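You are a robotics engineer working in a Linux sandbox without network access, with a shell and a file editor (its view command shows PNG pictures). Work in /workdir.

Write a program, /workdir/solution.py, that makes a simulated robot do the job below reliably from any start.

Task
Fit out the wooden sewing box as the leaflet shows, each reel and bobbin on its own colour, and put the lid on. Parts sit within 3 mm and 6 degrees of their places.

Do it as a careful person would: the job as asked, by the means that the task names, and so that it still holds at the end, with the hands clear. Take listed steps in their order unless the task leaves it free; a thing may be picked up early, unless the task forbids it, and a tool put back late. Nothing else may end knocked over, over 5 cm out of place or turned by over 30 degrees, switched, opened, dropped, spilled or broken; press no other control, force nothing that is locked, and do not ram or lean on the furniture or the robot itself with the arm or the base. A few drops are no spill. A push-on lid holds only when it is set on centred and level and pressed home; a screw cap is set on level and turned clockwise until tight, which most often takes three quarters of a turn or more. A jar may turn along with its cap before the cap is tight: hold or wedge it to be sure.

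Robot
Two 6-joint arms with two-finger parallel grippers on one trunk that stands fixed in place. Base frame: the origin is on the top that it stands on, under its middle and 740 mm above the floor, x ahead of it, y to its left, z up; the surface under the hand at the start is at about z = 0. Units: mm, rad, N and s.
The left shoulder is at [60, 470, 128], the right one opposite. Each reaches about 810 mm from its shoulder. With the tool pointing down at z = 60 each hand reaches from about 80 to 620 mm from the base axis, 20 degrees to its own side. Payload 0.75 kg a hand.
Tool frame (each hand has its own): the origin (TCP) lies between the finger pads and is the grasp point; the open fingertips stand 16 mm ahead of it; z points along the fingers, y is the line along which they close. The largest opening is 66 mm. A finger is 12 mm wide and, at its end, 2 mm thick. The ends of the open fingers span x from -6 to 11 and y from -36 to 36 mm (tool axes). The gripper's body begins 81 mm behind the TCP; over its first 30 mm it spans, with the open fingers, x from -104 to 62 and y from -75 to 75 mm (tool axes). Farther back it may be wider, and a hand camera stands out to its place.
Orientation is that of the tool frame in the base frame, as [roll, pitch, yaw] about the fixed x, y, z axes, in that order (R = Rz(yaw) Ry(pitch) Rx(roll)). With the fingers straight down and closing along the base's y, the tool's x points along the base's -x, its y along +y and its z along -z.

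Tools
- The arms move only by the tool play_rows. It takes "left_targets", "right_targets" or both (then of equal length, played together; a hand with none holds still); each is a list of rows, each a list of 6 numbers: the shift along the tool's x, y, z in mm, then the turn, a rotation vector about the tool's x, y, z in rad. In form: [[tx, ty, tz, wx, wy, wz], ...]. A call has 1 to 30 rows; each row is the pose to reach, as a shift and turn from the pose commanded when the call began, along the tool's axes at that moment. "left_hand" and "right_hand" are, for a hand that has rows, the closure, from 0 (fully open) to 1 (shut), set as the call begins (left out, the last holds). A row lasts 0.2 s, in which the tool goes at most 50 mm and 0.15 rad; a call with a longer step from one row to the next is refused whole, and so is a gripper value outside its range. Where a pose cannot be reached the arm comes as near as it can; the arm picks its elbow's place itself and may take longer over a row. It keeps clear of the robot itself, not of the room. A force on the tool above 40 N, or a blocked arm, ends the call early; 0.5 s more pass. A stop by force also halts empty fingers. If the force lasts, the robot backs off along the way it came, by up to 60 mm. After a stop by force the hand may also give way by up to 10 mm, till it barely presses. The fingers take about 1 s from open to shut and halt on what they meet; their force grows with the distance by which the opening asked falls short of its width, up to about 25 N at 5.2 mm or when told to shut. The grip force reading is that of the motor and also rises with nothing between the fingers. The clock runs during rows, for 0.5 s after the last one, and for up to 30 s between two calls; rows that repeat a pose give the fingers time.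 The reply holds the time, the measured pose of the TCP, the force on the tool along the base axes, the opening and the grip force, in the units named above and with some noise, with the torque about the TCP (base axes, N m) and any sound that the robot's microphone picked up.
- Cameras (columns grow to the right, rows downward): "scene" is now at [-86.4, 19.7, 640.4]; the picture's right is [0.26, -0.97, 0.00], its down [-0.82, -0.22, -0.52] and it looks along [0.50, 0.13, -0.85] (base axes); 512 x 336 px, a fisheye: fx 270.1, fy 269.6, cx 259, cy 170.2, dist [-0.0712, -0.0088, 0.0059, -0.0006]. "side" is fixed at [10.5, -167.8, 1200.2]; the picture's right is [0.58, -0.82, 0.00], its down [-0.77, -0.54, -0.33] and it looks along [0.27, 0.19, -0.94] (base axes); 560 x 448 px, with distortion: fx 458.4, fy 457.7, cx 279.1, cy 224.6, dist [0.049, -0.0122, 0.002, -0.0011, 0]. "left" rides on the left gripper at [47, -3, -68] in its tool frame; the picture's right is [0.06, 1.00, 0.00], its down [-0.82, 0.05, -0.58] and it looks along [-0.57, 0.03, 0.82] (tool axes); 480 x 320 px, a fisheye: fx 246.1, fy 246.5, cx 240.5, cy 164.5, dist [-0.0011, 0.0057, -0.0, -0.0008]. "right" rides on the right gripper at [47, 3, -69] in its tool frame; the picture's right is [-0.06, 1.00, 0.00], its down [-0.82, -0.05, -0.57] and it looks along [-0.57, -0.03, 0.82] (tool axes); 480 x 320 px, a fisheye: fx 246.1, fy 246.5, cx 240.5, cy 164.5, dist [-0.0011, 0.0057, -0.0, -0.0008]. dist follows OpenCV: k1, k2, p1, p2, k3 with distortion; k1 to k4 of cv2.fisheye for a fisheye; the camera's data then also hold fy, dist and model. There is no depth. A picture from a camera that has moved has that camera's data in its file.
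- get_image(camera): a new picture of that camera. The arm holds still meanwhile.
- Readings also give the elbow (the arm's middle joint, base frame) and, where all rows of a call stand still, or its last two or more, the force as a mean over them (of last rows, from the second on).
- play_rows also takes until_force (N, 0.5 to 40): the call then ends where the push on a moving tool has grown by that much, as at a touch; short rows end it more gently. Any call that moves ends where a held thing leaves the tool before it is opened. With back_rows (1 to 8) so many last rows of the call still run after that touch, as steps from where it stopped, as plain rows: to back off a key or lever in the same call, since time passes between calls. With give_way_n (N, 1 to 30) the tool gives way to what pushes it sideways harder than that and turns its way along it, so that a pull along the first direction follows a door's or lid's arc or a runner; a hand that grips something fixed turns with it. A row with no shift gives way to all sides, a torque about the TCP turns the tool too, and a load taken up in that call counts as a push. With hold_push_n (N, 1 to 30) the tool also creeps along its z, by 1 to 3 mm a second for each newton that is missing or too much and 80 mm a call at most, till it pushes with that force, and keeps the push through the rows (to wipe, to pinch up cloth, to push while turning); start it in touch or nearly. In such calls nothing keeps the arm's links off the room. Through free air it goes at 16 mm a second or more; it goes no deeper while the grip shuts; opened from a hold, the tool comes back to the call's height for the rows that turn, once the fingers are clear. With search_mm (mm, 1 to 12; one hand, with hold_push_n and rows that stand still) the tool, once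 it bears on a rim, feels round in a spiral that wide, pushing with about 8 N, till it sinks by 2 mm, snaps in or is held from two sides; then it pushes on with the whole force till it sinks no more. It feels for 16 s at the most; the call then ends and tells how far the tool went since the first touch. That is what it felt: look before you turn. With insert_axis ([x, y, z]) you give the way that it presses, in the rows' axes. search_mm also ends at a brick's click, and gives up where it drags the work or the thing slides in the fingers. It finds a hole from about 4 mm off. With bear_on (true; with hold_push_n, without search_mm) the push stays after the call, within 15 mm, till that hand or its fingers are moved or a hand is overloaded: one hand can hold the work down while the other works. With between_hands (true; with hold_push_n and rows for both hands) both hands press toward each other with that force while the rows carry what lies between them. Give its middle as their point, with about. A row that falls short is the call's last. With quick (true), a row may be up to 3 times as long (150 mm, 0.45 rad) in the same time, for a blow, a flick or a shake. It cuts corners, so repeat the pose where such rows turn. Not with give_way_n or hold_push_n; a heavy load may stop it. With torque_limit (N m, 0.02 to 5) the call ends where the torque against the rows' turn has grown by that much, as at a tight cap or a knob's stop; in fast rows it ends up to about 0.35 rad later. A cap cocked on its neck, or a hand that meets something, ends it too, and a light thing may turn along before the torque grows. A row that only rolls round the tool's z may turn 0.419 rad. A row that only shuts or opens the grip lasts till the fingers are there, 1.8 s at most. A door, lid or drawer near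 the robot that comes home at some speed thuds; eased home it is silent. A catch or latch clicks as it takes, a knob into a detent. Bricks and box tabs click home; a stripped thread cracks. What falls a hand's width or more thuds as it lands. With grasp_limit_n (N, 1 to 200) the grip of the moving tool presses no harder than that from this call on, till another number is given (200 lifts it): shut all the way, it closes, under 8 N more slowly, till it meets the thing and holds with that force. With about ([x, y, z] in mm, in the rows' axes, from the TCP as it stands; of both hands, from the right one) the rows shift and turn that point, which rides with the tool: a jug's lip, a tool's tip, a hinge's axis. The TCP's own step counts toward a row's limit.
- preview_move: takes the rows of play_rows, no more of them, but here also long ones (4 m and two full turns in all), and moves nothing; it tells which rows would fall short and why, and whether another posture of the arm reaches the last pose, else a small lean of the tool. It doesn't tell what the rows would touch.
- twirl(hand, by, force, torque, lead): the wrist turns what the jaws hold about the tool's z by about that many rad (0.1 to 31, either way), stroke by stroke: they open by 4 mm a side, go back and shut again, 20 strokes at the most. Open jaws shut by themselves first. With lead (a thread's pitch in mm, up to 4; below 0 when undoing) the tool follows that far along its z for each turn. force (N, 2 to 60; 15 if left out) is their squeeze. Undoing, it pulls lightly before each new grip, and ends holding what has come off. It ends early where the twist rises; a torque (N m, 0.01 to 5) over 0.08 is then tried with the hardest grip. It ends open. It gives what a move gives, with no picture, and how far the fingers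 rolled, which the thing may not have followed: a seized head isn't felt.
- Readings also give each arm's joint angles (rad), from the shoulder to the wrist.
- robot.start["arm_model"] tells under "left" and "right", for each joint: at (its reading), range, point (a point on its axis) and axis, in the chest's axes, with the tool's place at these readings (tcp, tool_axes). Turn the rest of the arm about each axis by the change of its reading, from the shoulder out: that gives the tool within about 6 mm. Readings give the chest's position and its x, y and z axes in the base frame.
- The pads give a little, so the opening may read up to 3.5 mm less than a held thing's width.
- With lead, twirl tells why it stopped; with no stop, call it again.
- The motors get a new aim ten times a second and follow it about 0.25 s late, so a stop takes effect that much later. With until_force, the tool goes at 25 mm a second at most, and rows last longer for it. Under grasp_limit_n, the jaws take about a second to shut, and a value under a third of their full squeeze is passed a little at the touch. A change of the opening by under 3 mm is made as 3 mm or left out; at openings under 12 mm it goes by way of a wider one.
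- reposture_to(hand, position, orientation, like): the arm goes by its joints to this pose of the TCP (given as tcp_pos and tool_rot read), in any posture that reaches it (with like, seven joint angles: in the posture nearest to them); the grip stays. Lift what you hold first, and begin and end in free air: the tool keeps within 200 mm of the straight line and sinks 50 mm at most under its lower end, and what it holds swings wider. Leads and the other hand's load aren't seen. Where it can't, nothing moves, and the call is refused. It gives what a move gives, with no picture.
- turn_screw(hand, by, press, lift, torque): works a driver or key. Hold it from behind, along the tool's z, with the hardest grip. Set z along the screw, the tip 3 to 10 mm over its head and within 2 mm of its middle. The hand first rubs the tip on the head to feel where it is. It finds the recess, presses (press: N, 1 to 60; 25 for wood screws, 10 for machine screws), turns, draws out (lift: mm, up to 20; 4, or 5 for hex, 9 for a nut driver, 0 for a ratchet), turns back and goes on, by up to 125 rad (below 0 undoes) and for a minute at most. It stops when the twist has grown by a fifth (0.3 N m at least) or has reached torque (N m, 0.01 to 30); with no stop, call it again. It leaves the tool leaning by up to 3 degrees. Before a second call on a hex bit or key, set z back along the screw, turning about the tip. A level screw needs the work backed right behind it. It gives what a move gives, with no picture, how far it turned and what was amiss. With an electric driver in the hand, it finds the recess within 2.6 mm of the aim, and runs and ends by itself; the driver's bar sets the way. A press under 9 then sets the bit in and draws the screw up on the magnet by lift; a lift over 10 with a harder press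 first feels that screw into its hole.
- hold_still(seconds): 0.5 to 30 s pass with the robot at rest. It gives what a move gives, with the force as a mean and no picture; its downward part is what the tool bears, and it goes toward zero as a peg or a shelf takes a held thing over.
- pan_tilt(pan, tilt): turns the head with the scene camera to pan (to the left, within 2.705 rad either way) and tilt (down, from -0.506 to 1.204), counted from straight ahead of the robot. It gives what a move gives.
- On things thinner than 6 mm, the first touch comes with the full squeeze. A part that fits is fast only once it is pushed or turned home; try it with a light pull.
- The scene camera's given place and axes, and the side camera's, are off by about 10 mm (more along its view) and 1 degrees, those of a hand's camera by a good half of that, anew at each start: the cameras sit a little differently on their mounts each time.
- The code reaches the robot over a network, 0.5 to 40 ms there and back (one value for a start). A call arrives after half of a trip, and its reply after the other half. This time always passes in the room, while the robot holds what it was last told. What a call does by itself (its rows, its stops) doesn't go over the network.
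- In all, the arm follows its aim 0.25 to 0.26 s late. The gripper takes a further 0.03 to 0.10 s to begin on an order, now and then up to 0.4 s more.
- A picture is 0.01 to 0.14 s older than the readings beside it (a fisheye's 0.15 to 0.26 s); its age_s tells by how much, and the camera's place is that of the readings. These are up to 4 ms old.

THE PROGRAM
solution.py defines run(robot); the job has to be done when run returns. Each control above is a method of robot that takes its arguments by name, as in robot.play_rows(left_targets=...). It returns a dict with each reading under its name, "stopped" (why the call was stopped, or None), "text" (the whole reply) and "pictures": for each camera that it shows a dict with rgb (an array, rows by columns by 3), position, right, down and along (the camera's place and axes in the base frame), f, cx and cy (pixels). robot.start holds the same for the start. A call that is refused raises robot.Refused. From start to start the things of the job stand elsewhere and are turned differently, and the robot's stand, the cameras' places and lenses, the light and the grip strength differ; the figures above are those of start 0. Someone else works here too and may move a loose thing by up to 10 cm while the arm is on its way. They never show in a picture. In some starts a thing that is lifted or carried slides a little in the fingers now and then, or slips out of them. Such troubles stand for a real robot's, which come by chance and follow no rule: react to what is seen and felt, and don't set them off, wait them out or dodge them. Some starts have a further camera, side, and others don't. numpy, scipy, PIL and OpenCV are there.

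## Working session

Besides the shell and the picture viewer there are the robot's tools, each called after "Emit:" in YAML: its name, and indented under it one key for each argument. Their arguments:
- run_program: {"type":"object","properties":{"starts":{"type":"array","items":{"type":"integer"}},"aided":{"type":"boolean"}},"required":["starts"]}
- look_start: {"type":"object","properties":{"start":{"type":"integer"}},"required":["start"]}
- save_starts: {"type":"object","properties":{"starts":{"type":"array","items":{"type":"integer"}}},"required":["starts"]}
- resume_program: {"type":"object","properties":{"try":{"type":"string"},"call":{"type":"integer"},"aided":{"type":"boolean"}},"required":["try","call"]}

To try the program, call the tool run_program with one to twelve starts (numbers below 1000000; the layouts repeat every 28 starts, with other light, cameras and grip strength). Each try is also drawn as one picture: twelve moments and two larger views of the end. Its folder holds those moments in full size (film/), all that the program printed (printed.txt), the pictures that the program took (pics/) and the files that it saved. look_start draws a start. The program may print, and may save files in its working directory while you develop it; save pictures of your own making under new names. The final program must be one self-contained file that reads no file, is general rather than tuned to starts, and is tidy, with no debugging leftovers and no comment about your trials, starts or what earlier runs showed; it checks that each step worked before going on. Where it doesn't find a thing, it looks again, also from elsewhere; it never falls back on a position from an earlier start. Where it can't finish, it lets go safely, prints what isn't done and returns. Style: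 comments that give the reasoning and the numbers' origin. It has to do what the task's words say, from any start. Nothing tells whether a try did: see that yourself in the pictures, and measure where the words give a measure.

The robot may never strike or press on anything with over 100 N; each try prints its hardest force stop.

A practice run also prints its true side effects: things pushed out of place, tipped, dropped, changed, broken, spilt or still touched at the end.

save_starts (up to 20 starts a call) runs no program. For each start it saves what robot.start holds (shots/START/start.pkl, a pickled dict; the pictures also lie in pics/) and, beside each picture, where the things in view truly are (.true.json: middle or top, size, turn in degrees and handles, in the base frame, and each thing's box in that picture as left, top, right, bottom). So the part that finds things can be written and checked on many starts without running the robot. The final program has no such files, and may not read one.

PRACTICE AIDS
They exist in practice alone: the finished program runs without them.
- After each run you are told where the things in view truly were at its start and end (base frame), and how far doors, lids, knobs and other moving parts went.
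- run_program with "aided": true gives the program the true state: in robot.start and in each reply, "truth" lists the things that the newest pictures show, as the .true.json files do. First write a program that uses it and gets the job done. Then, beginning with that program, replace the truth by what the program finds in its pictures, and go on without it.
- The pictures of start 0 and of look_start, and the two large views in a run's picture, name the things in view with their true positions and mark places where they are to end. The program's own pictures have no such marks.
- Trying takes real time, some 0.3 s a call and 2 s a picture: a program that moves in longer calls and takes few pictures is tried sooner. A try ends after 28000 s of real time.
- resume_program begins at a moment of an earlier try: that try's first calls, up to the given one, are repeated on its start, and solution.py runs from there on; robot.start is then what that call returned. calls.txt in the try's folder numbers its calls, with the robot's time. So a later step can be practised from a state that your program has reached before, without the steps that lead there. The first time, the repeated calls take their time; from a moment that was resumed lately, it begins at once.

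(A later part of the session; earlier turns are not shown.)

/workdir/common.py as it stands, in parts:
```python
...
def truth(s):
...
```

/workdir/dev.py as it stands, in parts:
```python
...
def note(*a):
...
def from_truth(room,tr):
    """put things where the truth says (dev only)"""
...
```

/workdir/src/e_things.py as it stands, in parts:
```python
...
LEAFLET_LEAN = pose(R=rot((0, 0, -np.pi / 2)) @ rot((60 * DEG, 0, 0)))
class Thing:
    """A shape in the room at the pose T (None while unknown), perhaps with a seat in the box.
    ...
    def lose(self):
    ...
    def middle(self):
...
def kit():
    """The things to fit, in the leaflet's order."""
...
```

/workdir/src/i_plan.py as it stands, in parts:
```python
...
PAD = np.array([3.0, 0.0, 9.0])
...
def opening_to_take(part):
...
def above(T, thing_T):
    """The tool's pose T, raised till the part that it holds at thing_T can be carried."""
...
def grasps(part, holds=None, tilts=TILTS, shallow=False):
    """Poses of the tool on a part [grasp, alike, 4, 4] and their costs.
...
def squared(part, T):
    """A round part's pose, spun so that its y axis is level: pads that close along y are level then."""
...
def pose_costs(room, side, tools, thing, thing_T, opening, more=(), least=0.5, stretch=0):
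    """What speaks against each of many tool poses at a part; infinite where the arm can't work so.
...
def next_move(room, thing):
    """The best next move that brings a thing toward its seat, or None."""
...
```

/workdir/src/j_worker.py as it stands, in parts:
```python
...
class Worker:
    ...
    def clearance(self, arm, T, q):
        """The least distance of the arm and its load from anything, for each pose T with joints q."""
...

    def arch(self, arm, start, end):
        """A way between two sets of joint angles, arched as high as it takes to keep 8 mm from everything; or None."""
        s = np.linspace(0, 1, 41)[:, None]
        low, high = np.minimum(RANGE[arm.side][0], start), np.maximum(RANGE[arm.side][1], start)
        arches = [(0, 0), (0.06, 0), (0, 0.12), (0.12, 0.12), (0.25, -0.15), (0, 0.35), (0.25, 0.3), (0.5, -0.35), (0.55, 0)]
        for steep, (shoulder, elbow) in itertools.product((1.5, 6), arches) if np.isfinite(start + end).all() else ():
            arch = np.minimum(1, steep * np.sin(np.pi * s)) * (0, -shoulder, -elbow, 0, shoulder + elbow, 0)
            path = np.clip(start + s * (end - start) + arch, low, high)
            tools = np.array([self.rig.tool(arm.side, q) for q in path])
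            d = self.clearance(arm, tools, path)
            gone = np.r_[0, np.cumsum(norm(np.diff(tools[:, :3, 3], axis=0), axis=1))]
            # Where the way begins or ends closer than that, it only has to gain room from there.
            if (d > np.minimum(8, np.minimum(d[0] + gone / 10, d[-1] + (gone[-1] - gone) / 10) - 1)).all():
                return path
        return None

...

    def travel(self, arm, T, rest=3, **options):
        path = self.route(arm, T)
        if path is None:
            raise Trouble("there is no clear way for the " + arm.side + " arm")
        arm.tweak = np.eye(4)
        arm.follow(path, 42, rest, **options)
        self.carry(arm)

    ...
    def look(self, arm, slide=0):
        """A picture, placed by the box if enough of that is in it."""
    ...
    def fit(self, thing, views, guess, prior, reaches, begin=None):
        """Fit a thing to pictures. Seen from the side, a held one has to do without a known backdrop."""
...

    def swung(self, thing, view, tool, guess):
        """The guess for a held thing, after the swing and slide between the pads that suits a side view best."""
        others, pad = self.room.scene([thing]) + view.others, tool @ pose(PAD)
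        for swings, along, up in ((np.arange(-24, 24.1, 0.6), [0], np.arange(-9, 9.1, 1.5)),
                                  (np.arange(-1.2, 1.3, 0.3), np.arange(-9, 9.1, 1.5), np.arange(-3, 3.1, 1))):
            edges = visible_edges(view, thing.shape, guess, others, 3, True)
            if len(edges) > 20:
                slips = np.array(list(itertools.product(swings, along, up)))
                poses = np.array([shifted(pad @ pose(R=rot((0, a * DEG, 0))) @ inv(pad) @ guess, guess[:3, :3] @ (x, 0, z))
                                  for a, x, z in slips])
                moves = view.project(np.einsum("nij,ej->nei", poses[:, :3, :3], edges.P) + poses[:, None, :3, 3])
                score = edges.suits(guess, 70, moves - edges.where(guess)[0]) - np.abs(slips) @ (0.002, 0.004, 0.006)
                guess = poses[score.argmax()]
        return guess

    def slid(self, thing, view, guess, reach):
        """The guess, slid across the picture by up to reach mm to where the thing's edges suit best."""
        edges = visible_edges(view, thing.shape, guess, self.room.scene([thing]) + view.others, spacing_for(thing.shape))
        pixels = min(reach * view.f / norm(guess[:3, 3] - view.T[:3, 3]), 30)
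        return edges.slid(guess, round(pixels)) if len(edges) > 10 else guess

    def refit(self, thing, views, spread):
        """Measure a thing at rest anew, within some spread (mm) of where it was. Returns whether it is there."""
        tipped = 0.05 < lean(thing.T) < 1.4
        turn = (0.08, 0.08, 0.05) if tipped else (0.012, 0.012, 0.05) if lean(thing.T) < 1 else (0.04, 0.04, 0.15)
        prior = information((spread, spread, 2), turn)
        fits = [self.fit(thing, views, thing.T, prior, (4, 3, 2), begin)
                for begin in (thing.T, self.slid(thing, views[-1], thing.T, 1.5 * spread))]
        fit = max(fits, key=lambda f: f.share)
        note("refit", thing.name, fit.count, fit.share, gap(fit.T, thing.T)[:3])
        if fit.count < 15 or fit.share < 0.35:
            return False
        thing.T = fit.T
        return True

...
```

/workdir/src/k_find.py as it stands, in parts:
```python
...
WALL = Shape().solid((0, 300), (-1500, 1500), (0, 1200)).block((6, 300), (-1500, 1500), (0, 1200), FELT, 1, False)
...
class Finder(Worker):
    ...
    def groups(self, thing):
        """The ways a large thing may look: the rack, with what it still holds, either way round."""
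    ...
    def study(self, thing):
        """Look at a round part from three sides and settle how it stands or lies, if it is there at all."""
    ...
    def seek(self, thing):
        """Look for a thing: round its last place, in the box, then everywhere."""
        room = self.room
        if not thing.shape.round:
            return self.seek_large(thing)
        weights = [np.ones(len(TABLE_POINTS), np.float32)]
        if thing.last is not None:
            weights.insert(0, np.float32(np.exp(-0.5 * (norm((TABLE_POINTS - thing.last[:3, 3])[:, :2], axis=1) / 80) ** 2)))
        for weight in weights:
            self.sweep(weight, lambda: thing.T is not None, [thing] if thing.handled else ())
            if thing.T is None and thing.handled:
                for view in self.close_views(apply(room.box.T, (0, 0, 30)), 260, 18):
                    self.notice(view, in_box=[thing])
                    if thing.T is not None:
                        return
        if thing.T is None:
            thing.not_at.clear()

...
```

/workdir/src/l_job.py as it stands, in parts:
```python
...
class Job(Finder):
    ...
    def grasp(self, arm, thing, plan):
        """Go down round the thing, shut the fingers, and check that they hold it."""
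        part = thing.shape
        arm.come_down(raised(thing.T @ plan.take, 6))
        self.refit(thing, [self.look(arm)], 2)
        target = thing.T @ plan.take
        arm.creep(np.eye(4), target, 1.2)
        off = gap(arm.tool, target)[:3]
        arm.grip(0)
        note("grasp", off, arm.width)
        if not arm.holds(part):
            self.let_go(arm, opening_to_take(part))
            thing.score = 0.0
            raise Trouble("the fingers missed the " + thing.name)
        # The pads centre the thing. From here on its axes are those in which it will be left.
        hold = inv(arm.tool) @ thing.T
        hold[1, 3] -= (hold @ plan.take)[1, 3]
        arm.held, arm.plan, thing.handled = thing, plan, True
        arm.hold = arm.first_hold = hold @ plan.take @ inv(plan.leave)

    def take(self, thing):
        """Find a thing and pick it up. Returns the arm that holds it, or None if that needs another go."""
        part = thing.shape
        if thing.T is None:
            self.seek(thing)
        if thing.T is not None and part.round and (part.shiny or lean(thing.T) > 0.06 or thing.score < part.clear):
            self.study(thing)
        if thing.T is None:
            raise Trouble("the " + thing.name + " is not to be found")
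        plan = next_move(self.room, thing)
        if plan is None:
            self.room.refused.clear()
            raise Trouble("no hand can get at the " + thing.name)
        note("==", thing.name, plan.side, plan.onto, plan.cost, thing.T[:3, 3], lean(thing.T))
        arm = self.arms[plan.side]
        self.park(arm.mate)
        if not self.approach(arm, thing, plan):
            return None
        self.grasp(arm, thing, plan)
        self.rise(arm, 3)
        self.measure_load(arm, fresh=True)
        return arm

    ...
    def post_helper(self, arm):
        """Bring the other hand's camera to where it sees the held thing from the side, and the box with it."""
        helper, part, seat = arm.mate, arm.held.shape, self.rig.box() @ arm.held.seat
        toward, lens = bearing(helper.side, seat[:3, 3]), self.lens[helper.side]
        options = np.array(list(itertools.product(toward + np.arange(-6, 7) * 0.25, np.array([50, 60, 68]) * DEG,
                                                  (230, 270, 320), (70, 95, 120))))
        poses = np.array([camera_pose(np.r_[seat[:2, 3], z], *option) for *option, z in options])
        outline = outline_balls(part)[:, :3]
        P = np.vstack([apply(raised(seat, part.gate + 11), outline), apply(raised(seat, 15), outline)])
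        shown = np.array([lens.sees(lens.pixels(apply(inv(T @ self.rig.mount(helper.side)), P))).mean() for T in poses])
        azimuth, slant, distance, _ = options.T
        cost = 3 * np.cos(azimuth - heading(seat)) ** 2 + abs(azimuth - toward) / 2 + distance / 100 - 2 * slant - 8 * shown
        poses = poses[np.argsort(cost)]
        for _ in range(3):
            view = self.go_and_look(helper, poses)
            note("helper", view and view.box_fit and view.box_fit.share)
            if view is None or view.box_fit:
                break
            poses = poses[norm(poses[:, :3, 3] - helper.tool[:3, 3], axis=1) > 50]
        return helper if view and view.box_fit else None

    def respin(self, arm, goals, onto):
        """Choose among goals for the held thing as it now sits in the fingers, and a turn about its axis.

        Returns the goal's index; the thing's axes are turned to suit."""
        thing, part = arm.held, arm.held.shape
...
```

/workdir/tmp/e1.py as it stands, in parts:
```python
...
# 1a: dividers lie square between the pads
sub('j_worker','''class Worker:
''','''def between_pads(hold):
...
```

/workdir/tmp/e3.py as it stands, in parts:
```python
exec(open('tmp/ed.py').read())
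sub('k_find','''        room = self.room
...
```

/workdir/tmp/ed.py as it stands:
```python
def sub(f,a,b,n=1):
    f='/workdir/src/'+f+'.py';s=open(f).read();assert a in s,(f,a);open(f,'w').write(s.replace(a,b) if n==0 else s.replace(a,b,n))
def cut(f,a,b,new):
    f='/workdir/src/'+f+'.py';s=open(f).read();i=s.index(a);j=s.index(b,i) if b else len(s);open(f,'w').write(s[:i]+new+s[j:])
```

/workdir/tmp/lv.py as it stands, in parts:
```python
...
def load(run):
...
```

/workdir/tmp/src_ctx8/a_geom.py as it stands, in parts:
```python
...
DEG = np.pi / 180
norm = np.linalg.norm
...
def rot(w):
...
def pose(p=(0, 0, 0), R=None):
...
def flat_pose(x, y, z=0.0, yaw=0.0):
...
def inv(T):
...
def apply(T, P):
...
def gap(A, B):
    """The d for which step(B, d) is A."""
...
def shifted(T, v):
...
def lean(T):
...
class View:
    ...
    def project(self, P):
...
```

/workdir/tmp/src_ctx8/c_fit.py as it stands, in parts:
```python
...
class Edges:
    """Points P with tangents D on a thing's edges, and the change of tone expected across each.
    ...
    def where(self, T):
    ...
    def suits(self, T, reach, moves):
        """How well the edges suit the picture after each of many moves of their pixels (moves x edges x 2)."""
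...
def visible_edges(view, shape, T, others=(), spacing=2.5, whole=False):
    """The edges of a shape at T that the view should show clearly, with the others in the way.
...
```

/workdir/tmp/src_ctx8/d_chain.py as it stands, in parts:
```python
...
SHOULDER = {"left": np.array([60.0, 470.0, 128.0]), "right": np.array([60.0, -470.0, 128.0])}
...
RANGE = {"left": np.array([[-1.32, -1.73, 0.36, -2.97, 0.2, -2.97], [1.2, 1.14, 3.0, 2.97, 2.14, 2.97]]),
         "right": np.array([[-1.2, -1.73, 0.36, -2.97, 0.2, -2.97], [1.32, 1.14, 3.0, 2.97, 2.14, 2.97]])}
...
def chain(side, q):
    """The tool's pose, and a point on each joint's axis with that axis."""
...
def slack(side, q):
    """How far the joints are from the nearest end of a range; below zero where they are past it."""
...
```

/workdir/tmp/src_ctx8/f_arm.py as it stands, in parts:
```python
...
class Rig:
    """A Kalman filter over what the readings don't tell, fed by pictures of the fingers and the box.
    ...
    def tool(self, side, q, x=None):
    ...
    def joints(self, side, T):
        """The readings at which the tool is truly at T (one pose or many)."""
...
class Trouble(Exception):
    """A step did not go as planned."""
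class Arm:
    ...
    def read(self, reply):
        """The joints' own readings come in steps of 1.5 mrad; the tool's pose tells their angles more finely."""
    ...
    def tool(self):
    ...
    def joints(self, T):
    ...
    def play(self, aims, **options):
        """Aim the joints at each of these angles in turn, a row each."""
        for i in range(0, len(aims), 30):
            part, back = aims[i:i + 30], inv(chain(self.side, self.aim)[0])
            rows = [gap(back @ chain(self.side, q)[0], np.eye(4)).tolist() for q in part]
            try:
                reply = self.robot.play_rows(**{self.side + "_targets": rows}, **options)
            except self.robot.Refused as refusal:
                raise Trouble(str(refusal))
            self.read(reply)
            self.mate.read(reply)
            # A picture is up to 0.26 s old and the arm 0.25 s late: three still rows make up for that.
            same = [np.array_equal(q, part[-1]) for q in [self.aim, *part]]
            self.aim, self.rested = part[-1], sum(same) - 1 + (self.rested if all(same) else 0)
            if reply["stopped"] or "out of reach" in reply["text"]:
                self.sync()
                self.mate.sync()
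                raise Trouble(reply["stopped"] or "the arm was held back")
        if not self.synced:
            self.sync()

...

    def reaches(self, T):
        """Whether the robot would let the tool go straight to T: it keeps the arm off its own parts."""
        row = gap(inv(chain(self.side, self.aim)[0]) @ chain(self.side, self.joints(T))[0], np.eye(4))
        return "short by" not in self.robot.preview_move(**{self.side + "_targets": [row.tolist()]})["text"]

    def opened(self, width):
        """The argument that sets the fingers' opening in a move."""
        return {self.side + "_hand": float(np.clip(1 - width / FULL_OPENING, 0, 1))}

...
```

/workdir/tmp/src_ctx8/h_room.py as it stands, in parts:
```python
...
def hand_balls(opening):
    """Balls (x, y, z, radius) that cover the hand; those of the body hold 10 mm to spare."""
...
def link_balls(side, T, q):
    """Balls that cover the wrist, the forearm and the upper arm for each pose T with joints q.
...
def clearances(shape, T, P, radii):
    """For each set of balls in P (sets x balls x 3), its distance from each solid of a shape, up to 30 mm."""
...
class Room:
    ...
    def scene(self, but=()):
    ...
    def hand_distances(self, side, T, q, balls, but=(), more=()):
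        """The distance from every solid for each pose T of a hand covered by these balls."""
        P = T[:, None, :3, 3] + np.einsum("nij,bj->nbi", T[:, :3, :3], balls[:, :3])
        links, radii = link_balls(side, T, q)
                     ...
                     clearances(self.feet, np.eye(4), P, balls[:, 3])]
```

```bash
cd /workdir && cat > tmp/q2.py <<'EOF'
from dev import *
import re,collections
O=pickle.load(open('runs/028_start0/prev.pkl','rb'))
print(collections.Counter(re.sub(r'[\d.]+','#',t)[:230] for _,_,t in O).most_common(6))
T=np.array([o[0] for o in O]);q=np.array([o[1] for o in O]);bad=np.array(['short by' in o[2] for o in O]);print(bad.mean())
S=SHOULDER['left']
def rad(p): P=T[:,:3,3]+T[:,:3,:3]@np.array(p,float);return norm((P-S)[:,:2],axis=1),P[:,2]
room=Room(Rig());hb=hand_balls(66);P=T[:,None,:3,3]+np.einsum('nij,bj->nbi',T[:,:3,:3],hb[:,:3])
d=clearances(room.feet,np.eye(4),P,hb[:,3]).min(1)
for n,x in (('d',d),('tcp',rad((0,0,0))[0]),('body',rad((0,0,-100))[0]),('motor',rad((-76,0,-122))[0]),('wrist',rad((0,0,-200))[0]),('elbow',q[:,2]),('sh',q[:,1]),('wr',q[:,4])):
    print(n,np.percentile(x[bad],[0,25,50,75,95,100]),np.percentile(x[~bad],[0,5,25,50,100]))
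EOF
./py tmp/q2.py
```

```text
[('every row is in reach', 336), ('left hand would fall short: row # (row #: joint # at its end (# is at the shoulder); short by # mm and # rad; another posture of the arm reaches the last pose)', 19), ("left hand would fall short: row # (row #: the arm would meet the robot's body; short by # mm and # rad; no clear posture reaches the last pose from here)", 14), ("left hand would fall short: row # (row #: the arm would meet the robot's body; short by # mm and # rad; no clear posture reaches the last pose from here; it does with the tool turned by [#, #, #] rad about the base axes)", 14), ("left hand would fall short: row # (row #: the arm would meet the robot's body; short by # mm and # rad; no clear posture reaches the last pose from here; it does with the tool turned by [#, #, -#] rad about the base axes)", 9), ("left hand would fall short: row # (row #: the arm would meet the robot's body; short by # mm and # rad; no clear posture reaches the last pose from here; it does with the tool turned by [-#, #, -#] rad about the base axes)", 9)]
0.2
d [ 0.1  10.7  22.79 30.   30.   30.  ] [ 1.58 14.58 30.   30.   30.  ]
tcp [116.49 146.18 166.47 199.34 239.94 259.88] [116.59 150.79 183.08 208.01 259.47]
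body [136.87 157.11 175.87 200.59 238.46 290.94] [128.61 151.79 188.75 215.68 316.66]
motor [104.06 157.6  187.58 213.38 247.34 266.74] [ 68.78 148.71 198.16 237.48 387.19]
wrist [111.94 159.6  191.39 226.1  271.04 334.04] [ 96.3  140.11 190.86 227.25 388.59]
elbow [2.13 2.48 2.59 2.69 2.84 2.86] [1.94 2.18 2.34 2.46 2.92]
sh [-0.64 -0.44 -0.32 -0.13  0.1   0.18] [-0.87 -0.61 -0.37 -0.22  0.42]
wr [0.36 0.87 1.05 1.26 1.41 1.57] [0.37 0.69 0.94 1.12 1.69]
```

```bash
cd /workdir && cat >> tmp/q2.py <<'EOF'
body=np.array(["robot's body" in o[2] for o in O]);end=np.array(["at its end" in o[2] for o in O]);print(body.sum(),end.sum(),(bad&~body&~end).sum())
print([ (re.search(r'row (\d+): joint (\d)',o[2]).groups(),o[1].round(2).tolist()) for o in O if 'at its end' in o[2]][:6])
ok=~end
def seg(P,a,b):
    ab=b-a;t=np.clip(((P-a)*ab).sum(-1)/(ab*ab).sum(-1),0,1);return norm(P-a-t[...,None]*ab,axis=-1)
c,s=np.cos(q[:,0]),np.sin(q[:,0])
def dist(p,top=128): return seg(T[:,:3,3]+T[:,:3,:3]@np.array(p,float),S*(1,1,0),np.r_[S[:2],top])
def err(x):
    o=np.argsort(x[ok]);b=body[ok][o];e=np.cumsum(~b)+(b.sum()-np.cumsum(b));return e.min(),x[ok][o][e.argmin()]
import itertools
res=[(err(np.minimum(dist((x,y,z),t),dist((x,-y,z),t))),x,y,z,t) for x in range(-100,70,20) for y in (0,25,50,75) for z in range(-160,30,20) for t in (0,60,128,180)]
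print(sorted(res)[:5],err(d))
from scipy.optimize import differential_evolution
def model(v):
    return np.min([np.minimum(dist((x,y,z),t),dist((x,-y,z),t))-r for x,y,z,t,r in v.reshape(-1,5)],0)
for n in (2,3):
    r=differential_evolution(lambda v:np.log1p(np.exp(np.clip(model(v)[ok]*np.where(body[ok],1,-1)/3,-30,30))).sum(),[(-120,70),(0,80),(-200,20),(0,220),(40,190)]*n,maxiter=150,seed=0,tol=1e-3);m=model(r.x)
    print(r.fun,r.x.reshape(-1,5),((m<0)!=body)[ok].sum(),m[body].max(),m[ok&~body].min())
EOF
./py tmp/q2.py | tail -n +11
```

```text
60 24 0
[(('7', '6'), [-0.81, -0.35, 2.64, 0.29, 0.65, 2.23]), (('7', '6'), [-0.72, -0.2, 2.47, -0.0, 0.87, 2.65]), (('7', '6'), [-1.16, -0.13, 2.47, -0.0, 0.8, 2.22]), (('7', '6'), [-0.64, -0.09, 2.39, -0.09, 1.11, 2.88]), (('6', '6'), [-0.79, -0.12, 2.46, -0.0, 0.8, 2.88]), (('7', '6'), [-0.42, -0.48, 2.44, 0.03, 1.04, 2.95])]
[((np.int64(23), np.float64(146.07195506851062)), 0, 25, -40, 60), ((np.int64(25), np.float64(126.4478076436867)), 0, 50, -40, 60), ((np.int64(25), np.float64(141.17744331600144)), 0, 50, -60, 60), ((np.int64(25), np.float64(153.95509056486338)), 0, 25, -60, 60), ((np.int64(26), np.float64(142.28095641304392)), 0, 50, -80, 60)] (np.int64(50), np.float64(8.882232666015625))
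71.34147453981596 [[  -3.35   30.81  -25.63   33.14  145.75]
 [  -8.37   14.64 -119.76   26.54  190.  ]] 22 96.60926372425357 -10.239274033051856
63.245059738764425 [[  -0.2    24.29  -93.42    0.12  190.  ]
 [  -4.16   31.62  -21.5    31.15  143.71]
 [ -70.24   50.96 -192.32   73.49  113.88]] 16 96.1497082474607 -10.208535886153896/workdir/tmp/q2.py:16: RuntimeWarning: invalid value encountered in divide
  ab=b-a;t=np.clip(((P-a)*ab).sum(-1)/(ab*ab).sum(-1),0,1);return norm(P-a-t[...,None]*ab,axis=-1)
```

```bash
cd /workdir && cat > tmp/e4.py <<'EOF'
exec(open('tmp/ed.py').read())
cut('j_worker','    def arch(','    def travel','''    def arch(self, arm, start, end, margin, count):
        """A way between two sets of joint angles, arched as high as it takes to keep a margin; or None."""
        s = np.linspace(0, 1, 41)[:, None]
        low, high = np.minimum(RANGE[arm.side][0], start), np.maximum(RANGE[arm.side][1], start)
        arches = [(0, 0), (0, 0.12), (0.12, 0.12), (0, 0.35), (0.06, 0), (0.25, -0.15), (0.25, 0.3), (0.5, -0.35), (0.55, 0)]
        for steep, (shoulder, elbow) in itertools.product((1.5, 6), arches[:count]):
            arch = np.minimum(1, steep * np.sin(np.pi * s)) * (0, -shoulder, -elbow, 0, shoulder + elbow, 0)
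            path = np.clip(start + s * (end - start) + arch, low, high)
            tools = np.array([self.rig.tool(arm.side, q) for q in path])
            d = self.clearance(arm, tools, path)
            gone = np.r_[0, np.cumsum(norm(np.diff(tools[:, :3, 3], axis=0), axis=1))]
            # Where the way begins or ends closer than the margin, it only has to gain room from there.
            ramp = np.minimum(d[0] + gone / 10, d[-1] + (gone[-1] - gone) / 10) - 1
            if (d > np.minimum(margin, ramp)).all() and (count == len(arches) or d[-1] > margin):
                return path
        return None

    def route(self, arm, T):
        """The joints' way to T, or None. If need be the arm swings round in an upright posture, clear of the wall."""
        start, end = arm.q, self.rig.joints(arm.side, T)
        if not np.isfinite(end).all():
            return None
        half, inward = (start + end) / 2, -0.5 * np.sign(SHOULDER[arm.side][1])
        detours = [[]] + [[np.array([waist, shoulder, elbow, 0, np.pi - shoulder - elbow, roll]) for waist, roll in stops]
                          for shoulder, elbow in ((-0.05, 1.55), (0.15, 1.25), (-0.25, 1.6), (0.1, 1.75))
                          for stops in ([half[[0, 5]]], [start[[0, 5]], end[[0, 5]]], [(inward, start[5]), (inward, end[5])])]
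        # 8 mm to spare; or else 3, or as much as the arm has now.
        for margin in (8, min(3, self.clearance(arm, arm.tool[None], start[None])[0] - 1)):
            for stops in detours:
                path = start[None]
                for stop in [*stops, end]:
                    leg = self.arch(arm, path[-1], stop, margin, 9 if stop is end else 4)
                    if leg is None:
                        break
                    path = np.vstack([path, leg[1:]])
                else:
                    return path
        return None

''')
sub('f_arm','''        for i in range(0, len(aims), 30):
            part, back = aims[i:i + 30], inv''','''        # Twenty rows of 0.14 rad keep a call's turn under the half turn that a rotation vector can tell.
        for i in range(0, len(aims), 20):
            part, back = aims[i:i + 20], inv''')
cut('f_arm','    def reaches','    def opened','''    def reaches(self, T, straight=True):
        """Whether the robot lets the tool go straight to T, or get there at all: it keeps the arm off its own parts."""
        row = gap(inv(chain(self.side, self.aim)[0]) @ chain(self.side, self.joints(T))[0], np.eye(4))
        if not np.isfinite(row).all():
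            return False
        text = self.robot.preview_move(**{self.side + "_targets": [row.tolist()]})["text"]
        return ("short by" if straight else "no clear posture") not in text

''')
sub('j_worker','''        """Measure a thing at rest anew, within some spread (mm) of where it was. Returns whether it is there."""''','''        """Measure a thing at rest anew, within some spread (mm) of where it was.

        Returns whether it is there; None if the pictures don't tell."""''')
sub('j_worker','''        if fit.count < 15 or fit.share < 0.35:
            return False
''','''        if fit.count < 15 or fit.share < 0.35:
            return False if fit.count > 40 and fit.share < 0.15 else None
''')
sub('l_job','''        self.refit(thing, [self.look(arm)], 2)
''','''        if self.refit(thing, [self.look(arm)], 2) is False:
            if not arm.mate.held:
                thing.lose()
            raise Trouble("the " + thing.name + " has been moved")
''')
cut('l_job','        if thing.T is None:\n            self.seek(thing)','        arm = self.arms[plan.side]','''        for _ in range(3):
            if thing.T is None:
                self.seek(thing)
            if thing.T is not None and part.round and (part.shiny or lean(thing.T) > 0.06 or thing.score < part.clear):
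                self.study(thing)
            if thing.T is not None:
                break
        else:
            raise Trouble("the " + thing.name + " is not to be found")
        plan = self.choose(thing)
        note("==", thing.name, plan.side, plan.onto, plan.cost, thing.T[:3, 3], lean(thing.T))
''')
sub('l_job','''    def take(self, thing):''','''    def choose(self, thing):
        """The best next move for a thing, of those whose poses the robot allows."""
        for _ in range(25):
            plan = next_move(self.room, thing)
            if plan is None:
                break
            poses = squared(thing.shape, thing.T) @ plan.take, plan.goal @ plan.leave
            refused = [(plan.side, T) for T in poses if not self.arms[plan.side].reaches(T, False)]
            if not refused:
                return plan
            note("preview refused", plan.cost)
            self.room.refused += refused
        self.room.refused.clear()
        raise Trouble("no hand can get at the " + thing.name)

    def take(self, thing):''')
# along search by the upright edges
cut('j_worker','    def swung','    def slid','''    def swung(self, thing, view, tool, guess):
        """The guess for a held thing, after the swing and slide between the pads that suits a side view best."""
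        others, pad, span = self.room.scene([thing]) + view.others, tool @ pose(PAD), np.linspace(-1, 1, 81)
        for swings, along, up in ((24 * span, [0], 9 * span[::5]), (1.2 * span[::10], [0], 3 * span[::10]), ([0], 15 * span, [0])):
            edges = visible_edges(view, thing.shape, guess, others, 3 if len(up) > 1 else 1.5, True)
            if len(along) > 1:
                # Only the ends and the notches tell of a slide along the thing.
                across = np.abs(edges.D[:, 0]) < 0.5
                edges = Edges(view, edges.P[across], edges.D[across], edges.change[across])
            if len(edges) > 20:
                slips = np.array(list(itertools.product(swings, along, up)))
                poses = np.array([shifted(pad @ pose(R=rot((0, a * DEG, 0))) @ inv(pad) @ guess, guess[:3, :3] @ (x, 0, z))
                                  for a, x, z in slips])
                moves = view.project(np.einsum("nij,ej->nei", poses[:, :3, :3], edges.P) + poses[:, None, :3, 3])
                score = edges.suits(guess, 70, moves - edges.where(guess)[0]) - np.abs(slips) @ (0.002, 0.006, 0.006)
                guess = poses[score.argmax()]
        return guess

''')
EOF
python tmp/e4.py; ./py tmp/n3.py 027_start41 16 34 | cut -c1-170 | head -30
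cat > tmp/pl1.py <<'EOF'
from dev import *
import sys
for s in map(int,sys.argv[1:]):
    rig=Rig();room=Room(rig);from_truth(room,truth(s));room.kit[-1].T=flat_pose(350,-400,0,1)
    room.leaflet.T=flat_pose(545,50)@LEAFLET_LEAN
    w=room.walls[1]=Thing('wall',WALL);w.T=flat_pose(0,0,0,np.pi/2)@flat_pose(585 if room.board.T[1,3]<330 else 638,0)
    out=[];t0=time.time()
    for th in room.kit:
        o=''
        for k in range(3):
            p=next_move(room,th)
            if p is None: o+='NONE';break
            o+='%s%.0f/%d'%(p.side[0],p.cost,round(np.arctan2(-p.leave[2,0],-p.leave[2,2])/-DEG))
            if p.onto=='seat': break
            o+='>'+p.onto[0]+'>';th.T=p.goal
            if p.onto=='hand': break
        if '>' in o or 'N' in o or p.cost>(20 if th.shape.width>40 else 9): out.append(th.name+':'+o)
        th.seated=True
    print(s,' '.join(out),round(time.time()-t0),flush=True)
EOF
(./py tmp/pl1.py 0 1 2 3 4 5 6 7 8 9 10 11 12 13 > tmp/pl1a.txt & ./py tmp/pl1.py 14 15 16 17 18 19 20 21 22 23 24 25 26 27 > tmp/pl1b.txt; wait); cat tmp/pl1a.txt tmp/pl1b.txt
```

```text
20 load 214 0.46 0.46 [ 2.6  -0.22 -0.04  0.25 -0.02  0.09] w 2.70
      [0.89, 0.84] 0.3 off [-2.83 -1.42 68.38] [-0.29 -0.14 -0.05] [0. 0. 0.]
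22 load 240 0.60 0.60 [17.85  0.36 -1.72 -0.09 -0.72  0.07] w 2.70
      [0.88, 0.85] 0.3 off [-18.59   0.83  61.55] [ 0.09 -0.68 -0.25] [0. 0. 0.]
24 load 268 0.75 0.75 [ 0.94  0.01 -4.96  0.09  2.6   0.02] w 2.70
      [0.88, 0.86] 0.3 off [-21.31   0.11  51.49] [-0.03  2.48 -0.21] [0. 0. 0.]
26 load 244 0.59 0.59 [ 0.12  0.03  0.92 -0.05 -0.11  0.01] w 2.70
      [0.88, 0.85] 0.2 off [-20.51   0.28  60.03] [ 0.27 -0.45 -0.12] [0. 0. 0.]
28 load 273 0.77 0.77 [ 0.66 -0.14 -6.64  0.06  3.77 -0.06] w 2.70
      [0.87, 0.83] 0.3 off [-20.01   0.31  50.09] [-0.11  3.86 -0.03] [0. 0. 0.]
30 load 233 0.67 0.67 [ 0.26  0.05  0.09 -0.04  0.2  -0.03] w 2.70
      [0.88, 0.83] 0.2 off [-19.36  -0.93  62.  ] [0.03 0.33 0.09] [0. 0. 0.]
32 load 270 0.76 0.76 [ 0.3   0.08 -5.84  0.1   3.3   0.07] w 2.70
      [0.9, 0.84] 0.3 off [-20.02  -0.61  51.08] [-0.42  3.39 -0.4 ] [0. 0. 0.]
34 load 229 0.65 0.65 [ 0.04 -0.12  0.2  -0.12  0.03 -0.1 ] w 2.70
      [0.91, 0.86] 0.2 off [-17.35   0.56  62.94] [-0.04  0.19  0.12] [0. 0. 0.]
0 long divider:r8/-32>h> short divider:r9/-24 tape measure:l20/-24 7
1 short divider:r5/-32>h> pincushion:l21/8>t>l14/0 11
2 short divider:r6/-40>h> pincushion:l19/0>t>l12/-16 11
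3 thimble:l23/-52>t>l2/-8 pincushion:l20/-32>t>l12/-16 10
4 short divider:r5/-40>h> 7
5 blue reel:NONE 8
6 green reel:l7/-24>t>r0/0 tape measure:l21/-32>t>r14/-16 pincushion:l20/16>t>l13/-16 15
7 tape measure:l22/0>t>r16/-16 needle case:l20/46>t>l4/-32 10
8 long divider:r8/-32>h> short divider:r6/24>h> 7
9  6
10 yellow reel:l9/0>t>r3/-16 green reel:l15/-52>t>r3/-24 tape measure:l20/0>t>l14/-16 needle case:l16/-52>t>l0/0 14
11 short divider:r5/-24>h> yellow reel:l13/-52>t>r4/-24 7
12 short divider:r5/-40>h> 7
13 short divider:r10/-32 tape measure:l19/0>t>l13/-16 pincushion:l30/-32 8
14 short divider:r6/-32>h> blue reel:l12/-52>t>r1/-16 tape measure:l19/0>t>l13/-16 pincushion:l19/0>t>l12/-16 16
15 short divider:r5/-40>h> blue reel:l17/46>t>l3/-24 red reel:l15/-52>t>l1/-16 10
16 tape measure:l20/-8>t>l13/-16 needle case:l9/-90>t>l14/-52>t>l1/-16 12
17 long divider:r11/-16 6
18 tape measure:l21/-16>t>r15/-16 pincushion:l20/-32>t>l13/-16 12
19 short divider:r5/-32>h> yellow reel:l14/-52>t>l0/0 needle case:l17/-52>t>l0/0 11
20  6
21 long divider:r10/-8 thimble:l9/-90>t>l15/40>t>l1/0 pincushion:l19/16>t>l12/-16 12
22 red reel:l6/-74>t>l11/-52>t>l1/-8 tape measure:r24/-52>t>r13/-16 12
23 short divider:r9/-32>h> blue reel:l12/-52>t>r0/0 8
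24 short divider:r5/-24>h> green reel:l11/-52>t>l1/-16 pincushion:l20/8>t>l13/-16 12
25  6
26 short divider:r5/-32>h> green reel:l14/58>t>l15/-46>t>l2/-24 blue reel:l19/46>t>l4/-24 tape measure:l25/-24>t>l14/-16 pincushion:l23/-46>t>l14/0 19
27 short divider:r10/-16 pincushion:l20/-32>t>r12/-16 8
```

```bash
cd /workdir && cat > tmp/pl2.py <<'EOF'
from dev import *
for s,name,wall in ((5,'blue reel',585),(5,'blue reel',592),(6,'tape measure',592)):
    rig=Rig();room=Room(rig);from_truth(room,truth(s));room.kit[-1].T=flat_pose(350,-400,0,1)
    room.leaflet.T=flat_pose(545,50)@LEAFLET_LEAN
    w=room.walls[1]=Thing('wall',WALL);w.T=flat_pose(0,0,0,np.pi/2)@flat_pose(wall,0)
    for th in room.kit:
        if th.name==name: break
        th.seated=True
    part=th.shape;st=squared(part,th.T)
    print(s,name,th.middle,'axis',th.T[:3,2],'board',apply(inv(room.board.T),th.middle),[(t.name,t.middle.round()) for t in room.kit if not t.seated and norm(t.middle-th.middle)<120])
    for z in (.25,.5,.75):
      tl=np.arange(-180,180,8)*DEG;G,base=grasps(part,[(0,part.height*z)],tl,part.width<25)
      side='left';T=(st@G).reshape(-1,4,4);q=rig.joints(side,T);ok=np.flatnonzero(slack(side,q)>.02)
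      D=room.hand_distances(side,T[ok],q[ok],hand_balls(opening_to_take(part)),[th]);d=D.min(1);c=pose_costs(room,side,st@G,th,st,opening_to_take(part)).ravel()
      print('  ',z,len(ok),'clear',(d>.5).sum(),'finite',np.isfinite(c).sum())
      for i in ok[np.argsort(-d)[:3]].tolist()+np.argsort(c)[:2].tolist():
          l=above(T[i],st);ql=rig.joints(side,l)
          print('      z',T[i,:3,2],'y',T[i,:3,1],'q',q[i],'c %.0f'%c[i],'d %.1f'%d[list(ok).index(i)] if i in ok else '','wall lifted %.0f'%clearances(WALL,w.T,*link_balls(side,l[None],ql[None])).min(),'slack %.2f'%slack(side,ql))
EOF
./py tmp/pl2.py | head -40
```

```text
5 blue reel [166. 380.  14.] axis [1.   0.09 0.  ] board [-130.   75.   14.] [('blue reel', array([166., 380.,  14.])), ('red reel', array([257., 378.,  30.])), ('needle case', array([216., 330.,  33.]))]
   0.25 450 clear 3 finite 1
      z [-0.24 -0.02 -0.97] y [-0.09  1.    0.  ] q [-0.53 -0.32  2.69 -0.17  0.98 -0.5 ] c inf d 5.6 wall lifted -17 slack 0.44
      z [-0.37 -0.03 -0.93] y [-0.09  1.    0.  ] q [-0.45 -0.2   2.63 -0.22  1.06 -0.39] c 9 d 5.3 wall lifted 6 slack 0.49
      z [-0.37 -0.03 -0.93] y [ 0.09 -1.    0.  ] q [-0.46 -0.22  2.64 -0.22  1.07  2.74] c inf d 3.1 wall lifted 1 slack 0.30
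      z [-0.37 -0.03 -0.93] y [-0.09  1.    0.  ] q [-0.45 -0.2   2.63 -0.22  1.06 -0.39] c 9 d 5.3 wall lifted 6 slack 0.49
      z [ 0.98 -0.15  0.14] y [ 0.04 -0.5  -0.87] q [-2.66  1.02  2.7   0.67  1.24  0.71] c inf  wall lifted 30 slack -1.34
   0.5 463 clear 2 finite 1
      z [-0.24 -0.02 -0.97] y [-0.09  1.    0.  ] q [-0.49 -0.28  2.66 -0.16  0.97 -0.47] c inf d 5.2 wall lifted -8 slack 0.47
      z [-0.37 -0.03 -0.93] y [ 0.09 -1.    0.  ] q [-0.43 -0.19  2.61 -0.21  1.07  2.76] c 17 d 0.7 wall lifted 8 slack 0.28
      z [-0.37 -0.03 -0.93] y [-0.09  1.    0.  ] q [-0.42 -0.17  2.6  -0.21  1.06 -0.37] c inf d 0.2 wall lifted 12 slack 0.51
      z [-0.37 -0.03 -0.93] y [ 0.09 -1.    0.  ] q [-0.43 -0.19  2.61 -0.21  1.07  2.76] c 17 d 0.7 wall lifted 8 slack 0.28
      z [ 0.98 -0.15  0.14] y [ 0.04 -0.5  -0.87] q [-2.63  1.05  2.72  0.72  1.22  0.66] c inf  wall lifted 30 slack -1.31
   0.75 462 clear 2 finite 0
      z [-0.24 -0.02 -0.97] y [ 0.09 -1.    0.  ] q [-0.48 -0.27  2.65 -0.16  0.98  2.68] c inf d 3.5 wall lifted -5 slack 0.34
      z [-0.1  -0.01 -0.99] y [-0.09  1.    0.  ] q [-0.55 -0.36  2.7  -0.08  0.89 -0.58] c inf d 2.1 wall lifted -24 slack 0.44
      z [ 0.06 -0.25 -0.97] y [-0.08  0.96 -0.26] q [-0.32 -0.57  2.86 -0.34  0.75 -0.18] c inf d 0.5 wall lifted -11 slack 0.30
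      z [1.   0.09 0.  ] y [-0.09  1.    0.  ] q [-2.27  0.8   2.74  0.82  1.29  2.85] c inf  wall lifted 30 slack -0.95
      z [1.   0.09 0.  ] y [-0.08  0.96  0.26] q [-2.27  0.8   2.74  0.82  1.29  3.12] c inf  wall lifted 30 slack -0.95
5 blue reel [166. 380.  14.] axis [1.   0.09 0.  ] board [-130.   75.   14.] [('blue reel', array([166., 380.,  14.])), ('red reel', array([257., 378.,  30.])), ('needle case', array([216., 330.,  33.]))]
   0.25 450 clear 3 finite 2
      z [-0.24 -0.02 -0.97] y [-0.09  1.    0.  ] q [-0.53 -0.32  2.69 -0.17  0.98 -0.5 ] c inf d 5.6 wall lifted -10 slack 0.44
      z [-0.37 -0.03 -0.93] y [-0.09  1.    0.  ] q [-0.45 -0.2   2.63 -0.22  1.06 -0.39] c 1 d 5.3 wall lifted 13 slack 0.49
      z [-0.37 -0.03 -0.93] y [ 0.09 -1.    0.  ] q [-0.46 -0.22  2.64 -0.22  1.07  2.74] c 10 d 3.1 wall lifted 8 slack 0.30
      z [-0.37 -0.03 -0.93] y [-0.09  1.    0.  ] q [-0.45 -0.2   2.63 -0.22  1.06 -0.39] c 1 d 5.3 wall lifted 13 slack 0.49
      z [-0.37 -0.03 -0.93] y [ 0.09 -1.    0.  ] q [-0.46 -0.22  2.64 -0.22  1.07  2.74] c 10 d 3.1 wall lifted 8 slack 0.30
   0.5 463 clear 4 finite 1
      z [-0.24 -0.02 -0.97] y [-0.09  1.    0.  ] q [-0.49 -0.28  2.66 -0.16  0.97 -0.47] c inf d 5.2 wall lifted -1 slack 0.47
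      z [-0.1  -0.01 -0.99] y [-0.09  1.    0.  ] q [-0.59 -0.39  2.72 -0.08  0.89 -0.62] c inf d 0.9 wall lifted -27 slack 0.42
      z [-0.37 -0.03 -0.93] y [ 0.09 -1.    0.  ] q [-0.43 -0.19  2.61 -0.21  1.07  2.76] c 14 d 0.7 wall lifted 15 slack 0.28
      z [-0.37 -0.03 -0.93] y [ 0.09 -1.    0.  ] q [-0.43 -0.19  2.61 -0.21  1.07  2.76] c 14 d 0.7 wall lifted 15 slack 0.28
      z [ 0.98 -0.15  0.14] y [ 0.04 -0.5  -0.87] q [-2.63  1.05  2.72  0.72  1.22  0.66] c inf  wall lifted 30 slack -1.31
   0.75 462 clear 3 finite 0
      z [-0.24 -0.02 -0.97] y [ 0.09 -1.    0.  ] q [-0.48 -0.27  2.65 -0.16  0.98  2.68] c inf d 3.5 wall lifted 2 slack 0.34
      z [-0.1  -0.01 -0.99] y [-0.09  1.    0.  ] q [-0.55 -0.36  2.7  -0.08  0.89 -0.58] c inf d 2.1 wall lifted -17 slack 0.44
      z [ 0.01  0.26 -0.97] y [ 0.08 -0.96 -0.26] q [-0.91 -0.28  2.66  0.21  0.97  2.01] c inf d 0.5 wall lifted -36 slack 0.41
      z [1.   0.09 0.  ] y [-0.09  1.    0.  ] q [-2.27  0.8   2.74  0.82  1.29  2.85] c inf  wall lifted 30 slack -0.95
      z [1.   0.09 0.  ] y [-0.08  0.96  0.26] q [-2.27  0.8   2.74  0.82  1.29  3.12] c inf  wall lifted 30 slack -0.95
6 tape measure [198. 526.  11.] axis [0. 0. 1.] board [-79.03 214.5   11.  ] [('tape measure', array([198., 526.,  11.])), ('needle case', array([201., 421.,  33.]))]
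   0.25 366 clear 0 finite 0
```

```bash
cd /workdir; ls; wc -l src/*; cat build; cat devhead.py devtail.py; cat tmp/ed.py
```

```text
build
common.py
dev.py
devhead.py
devtail.py
exp1.py
exp2.py
exp3.py
exp4.py
exp40.py
exp5.py
exp6.py
exp7.py
exp8.py
explib.py
explib2.py
pics
py
runs
shots
solution.py
src
start0
tmp
   142 src/a_geom.py
   171 src/b_shape.py
   149 src/c_fit.py
    60 src/d_chain.py
   199 src/e_things.py
   270 src/f_arm.py
    41 src/g_box.py
   152 src/g_match.py
   108 src/h_room.py
   191 src/i_plan.py
   227 src/j_worker.py
   407 src/k_find.py
   370 src/l_job.py
  2487 total
#!/bin/bash
cd /workdir; cat devhead.py src/[a-y]_*.py $1 devtail.py > solution.py; python -c "import ast;ast.parse(open('solution.py').read())"; python -m pyflakes solution.py 2>/dev/null | grep -v "imported but\|redefinition"
import pickle,time,sys
import numpy as np
np.set_printoptions(suppress=True,linewidth=200,precision=1)
LOG=[];TAG=[''];NOTES=[]
def note(*a):
    s=' '.join('%.2f'%x if isinstance(x,(float,np.floating)) else str(x).replace('np.float64','') for x in a);NOTES.append('%3d '%len(LOG)+s)

_look=Arm.look
def look_logged(a):
    real=a.robot
    class F:
        def get_image(s,camera): s.o=real.get_image(camera=camera);return s.o
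        def play_rows(s,**k): return real.play_rows(**k)
    f=a.robot=F()
    try: v=_look(a)
    finally: a.robot=real
    p=dict(f.o['pictures'][a.side]);p['rgb']=cv2.imencode('.jpg',p['rgb'],[1,97,cv2.IMWRITE_JPEG_SAMPLING_FACTOR,cv2.IMWRITE_JPEG_SAMPLING_FACTOR_444])[1]
    J=JOB[0]
    LOG.append(dict(side=a.side,pic=p,tag=TAG[0],q=a.q,aim=a.aim,width=a.width,x=a.rig.x.copy(),tweak=a.tweak,force=a.force,truth=f.o.get('truth'),hold=a.hold,held=a.held and a.held.name,
        things=[(t.name,t.T) for t in (J.room.rack,J.room.board,J.room.leaflet,*J.room.kit)],seated=[t.seated for t in J.room.kit],walls={k:w.T for k,w in J.room.walls.items()},other=(a.mate.q,a.mate.width)));return v
Arm.look=look_logged;JOB=[]
_hv=Finder.head_view
HEAD=[]
def hv(s):
    v=_hv(s);HEAD.append(copy.copy(v));HEAD[-1].smooth=HEAD[-1].others=None;HEAD[-1]=HEAD[-1].__dict__;return v
Finder.head_view=hv
_init=Worker.__init__
def init_logged(s,robot): _init(s,robot);JOB.append(s)
Worker.__init__=init_logged
def from_truth(room,tr):
    by={t.name:t for t in room.kit}
    for t in tr:
        n=t['name'];c=np.array(t['centre'],float);yaw=t['yaw']*DEG
        if 'box' in n: room.rig.put_box(flat_pose(c[0],c[1],0,yaw),5);continue
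        if n=='long divider':
            T=flat_pose(c[0],c[1],8,yaw);by[n].T=T;room.rack.T=T@flat_pose(0,32,-8)
            for th,y in zip(room.kit[1:3],(32,64)): th.T=T@flat_pose(0,y)
            continue
        if n=='short divider': continue
        th=by[n.replace(' cotton','').replace(' plastic','').replace('round ','').replace('silver ','')]
        R=rot((0,0,yaw+np.pi/2))@rot((0,t.get('tilt',0)*DEG,0));th.T=pose(c-R[:,2]*th.shape.height/2,R)
    a,b=by['red bobbin'].T[:3,3],by['blue bobbin'].T[:3,3];d=b-a;m=(a+b)/2
    room.board.T=flat_pose(m[0],m[1],0,np.arctan2(d[1],d[0])-np.pi/2)@flat_pose(-8,0)
_run=globals().get('run')
def run(robot):
    t0=time.process_time()
    try: (globals().get('run2') or _run)(robot)
    finally:
        pickle.dump(dict(log=LOG,head=HEAD,start=robot.start),open('log.pkl','wb'));open('notes.txt','w').write('\n'.join(NOTES)+'\n');print('cpu',round(time.process_time()-t0),'pictures',len(LOG))
def sub(f,a,b,n=1):
    f='/workdir/src/'+f+'.py';s=open(f).read();assert a in s,(f,a);open(f,'w').write(s.replace(a,b) if n==0 else s.replace(a,b,n))
def cut(f,a,b,new):
    f='/workdir/src/'+f+'.py';s=open(f).read();i=s.index(a);j=s.index(b,i) if b else len(s);open(f,'w').write(s[:i]+new+s[j:])
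```

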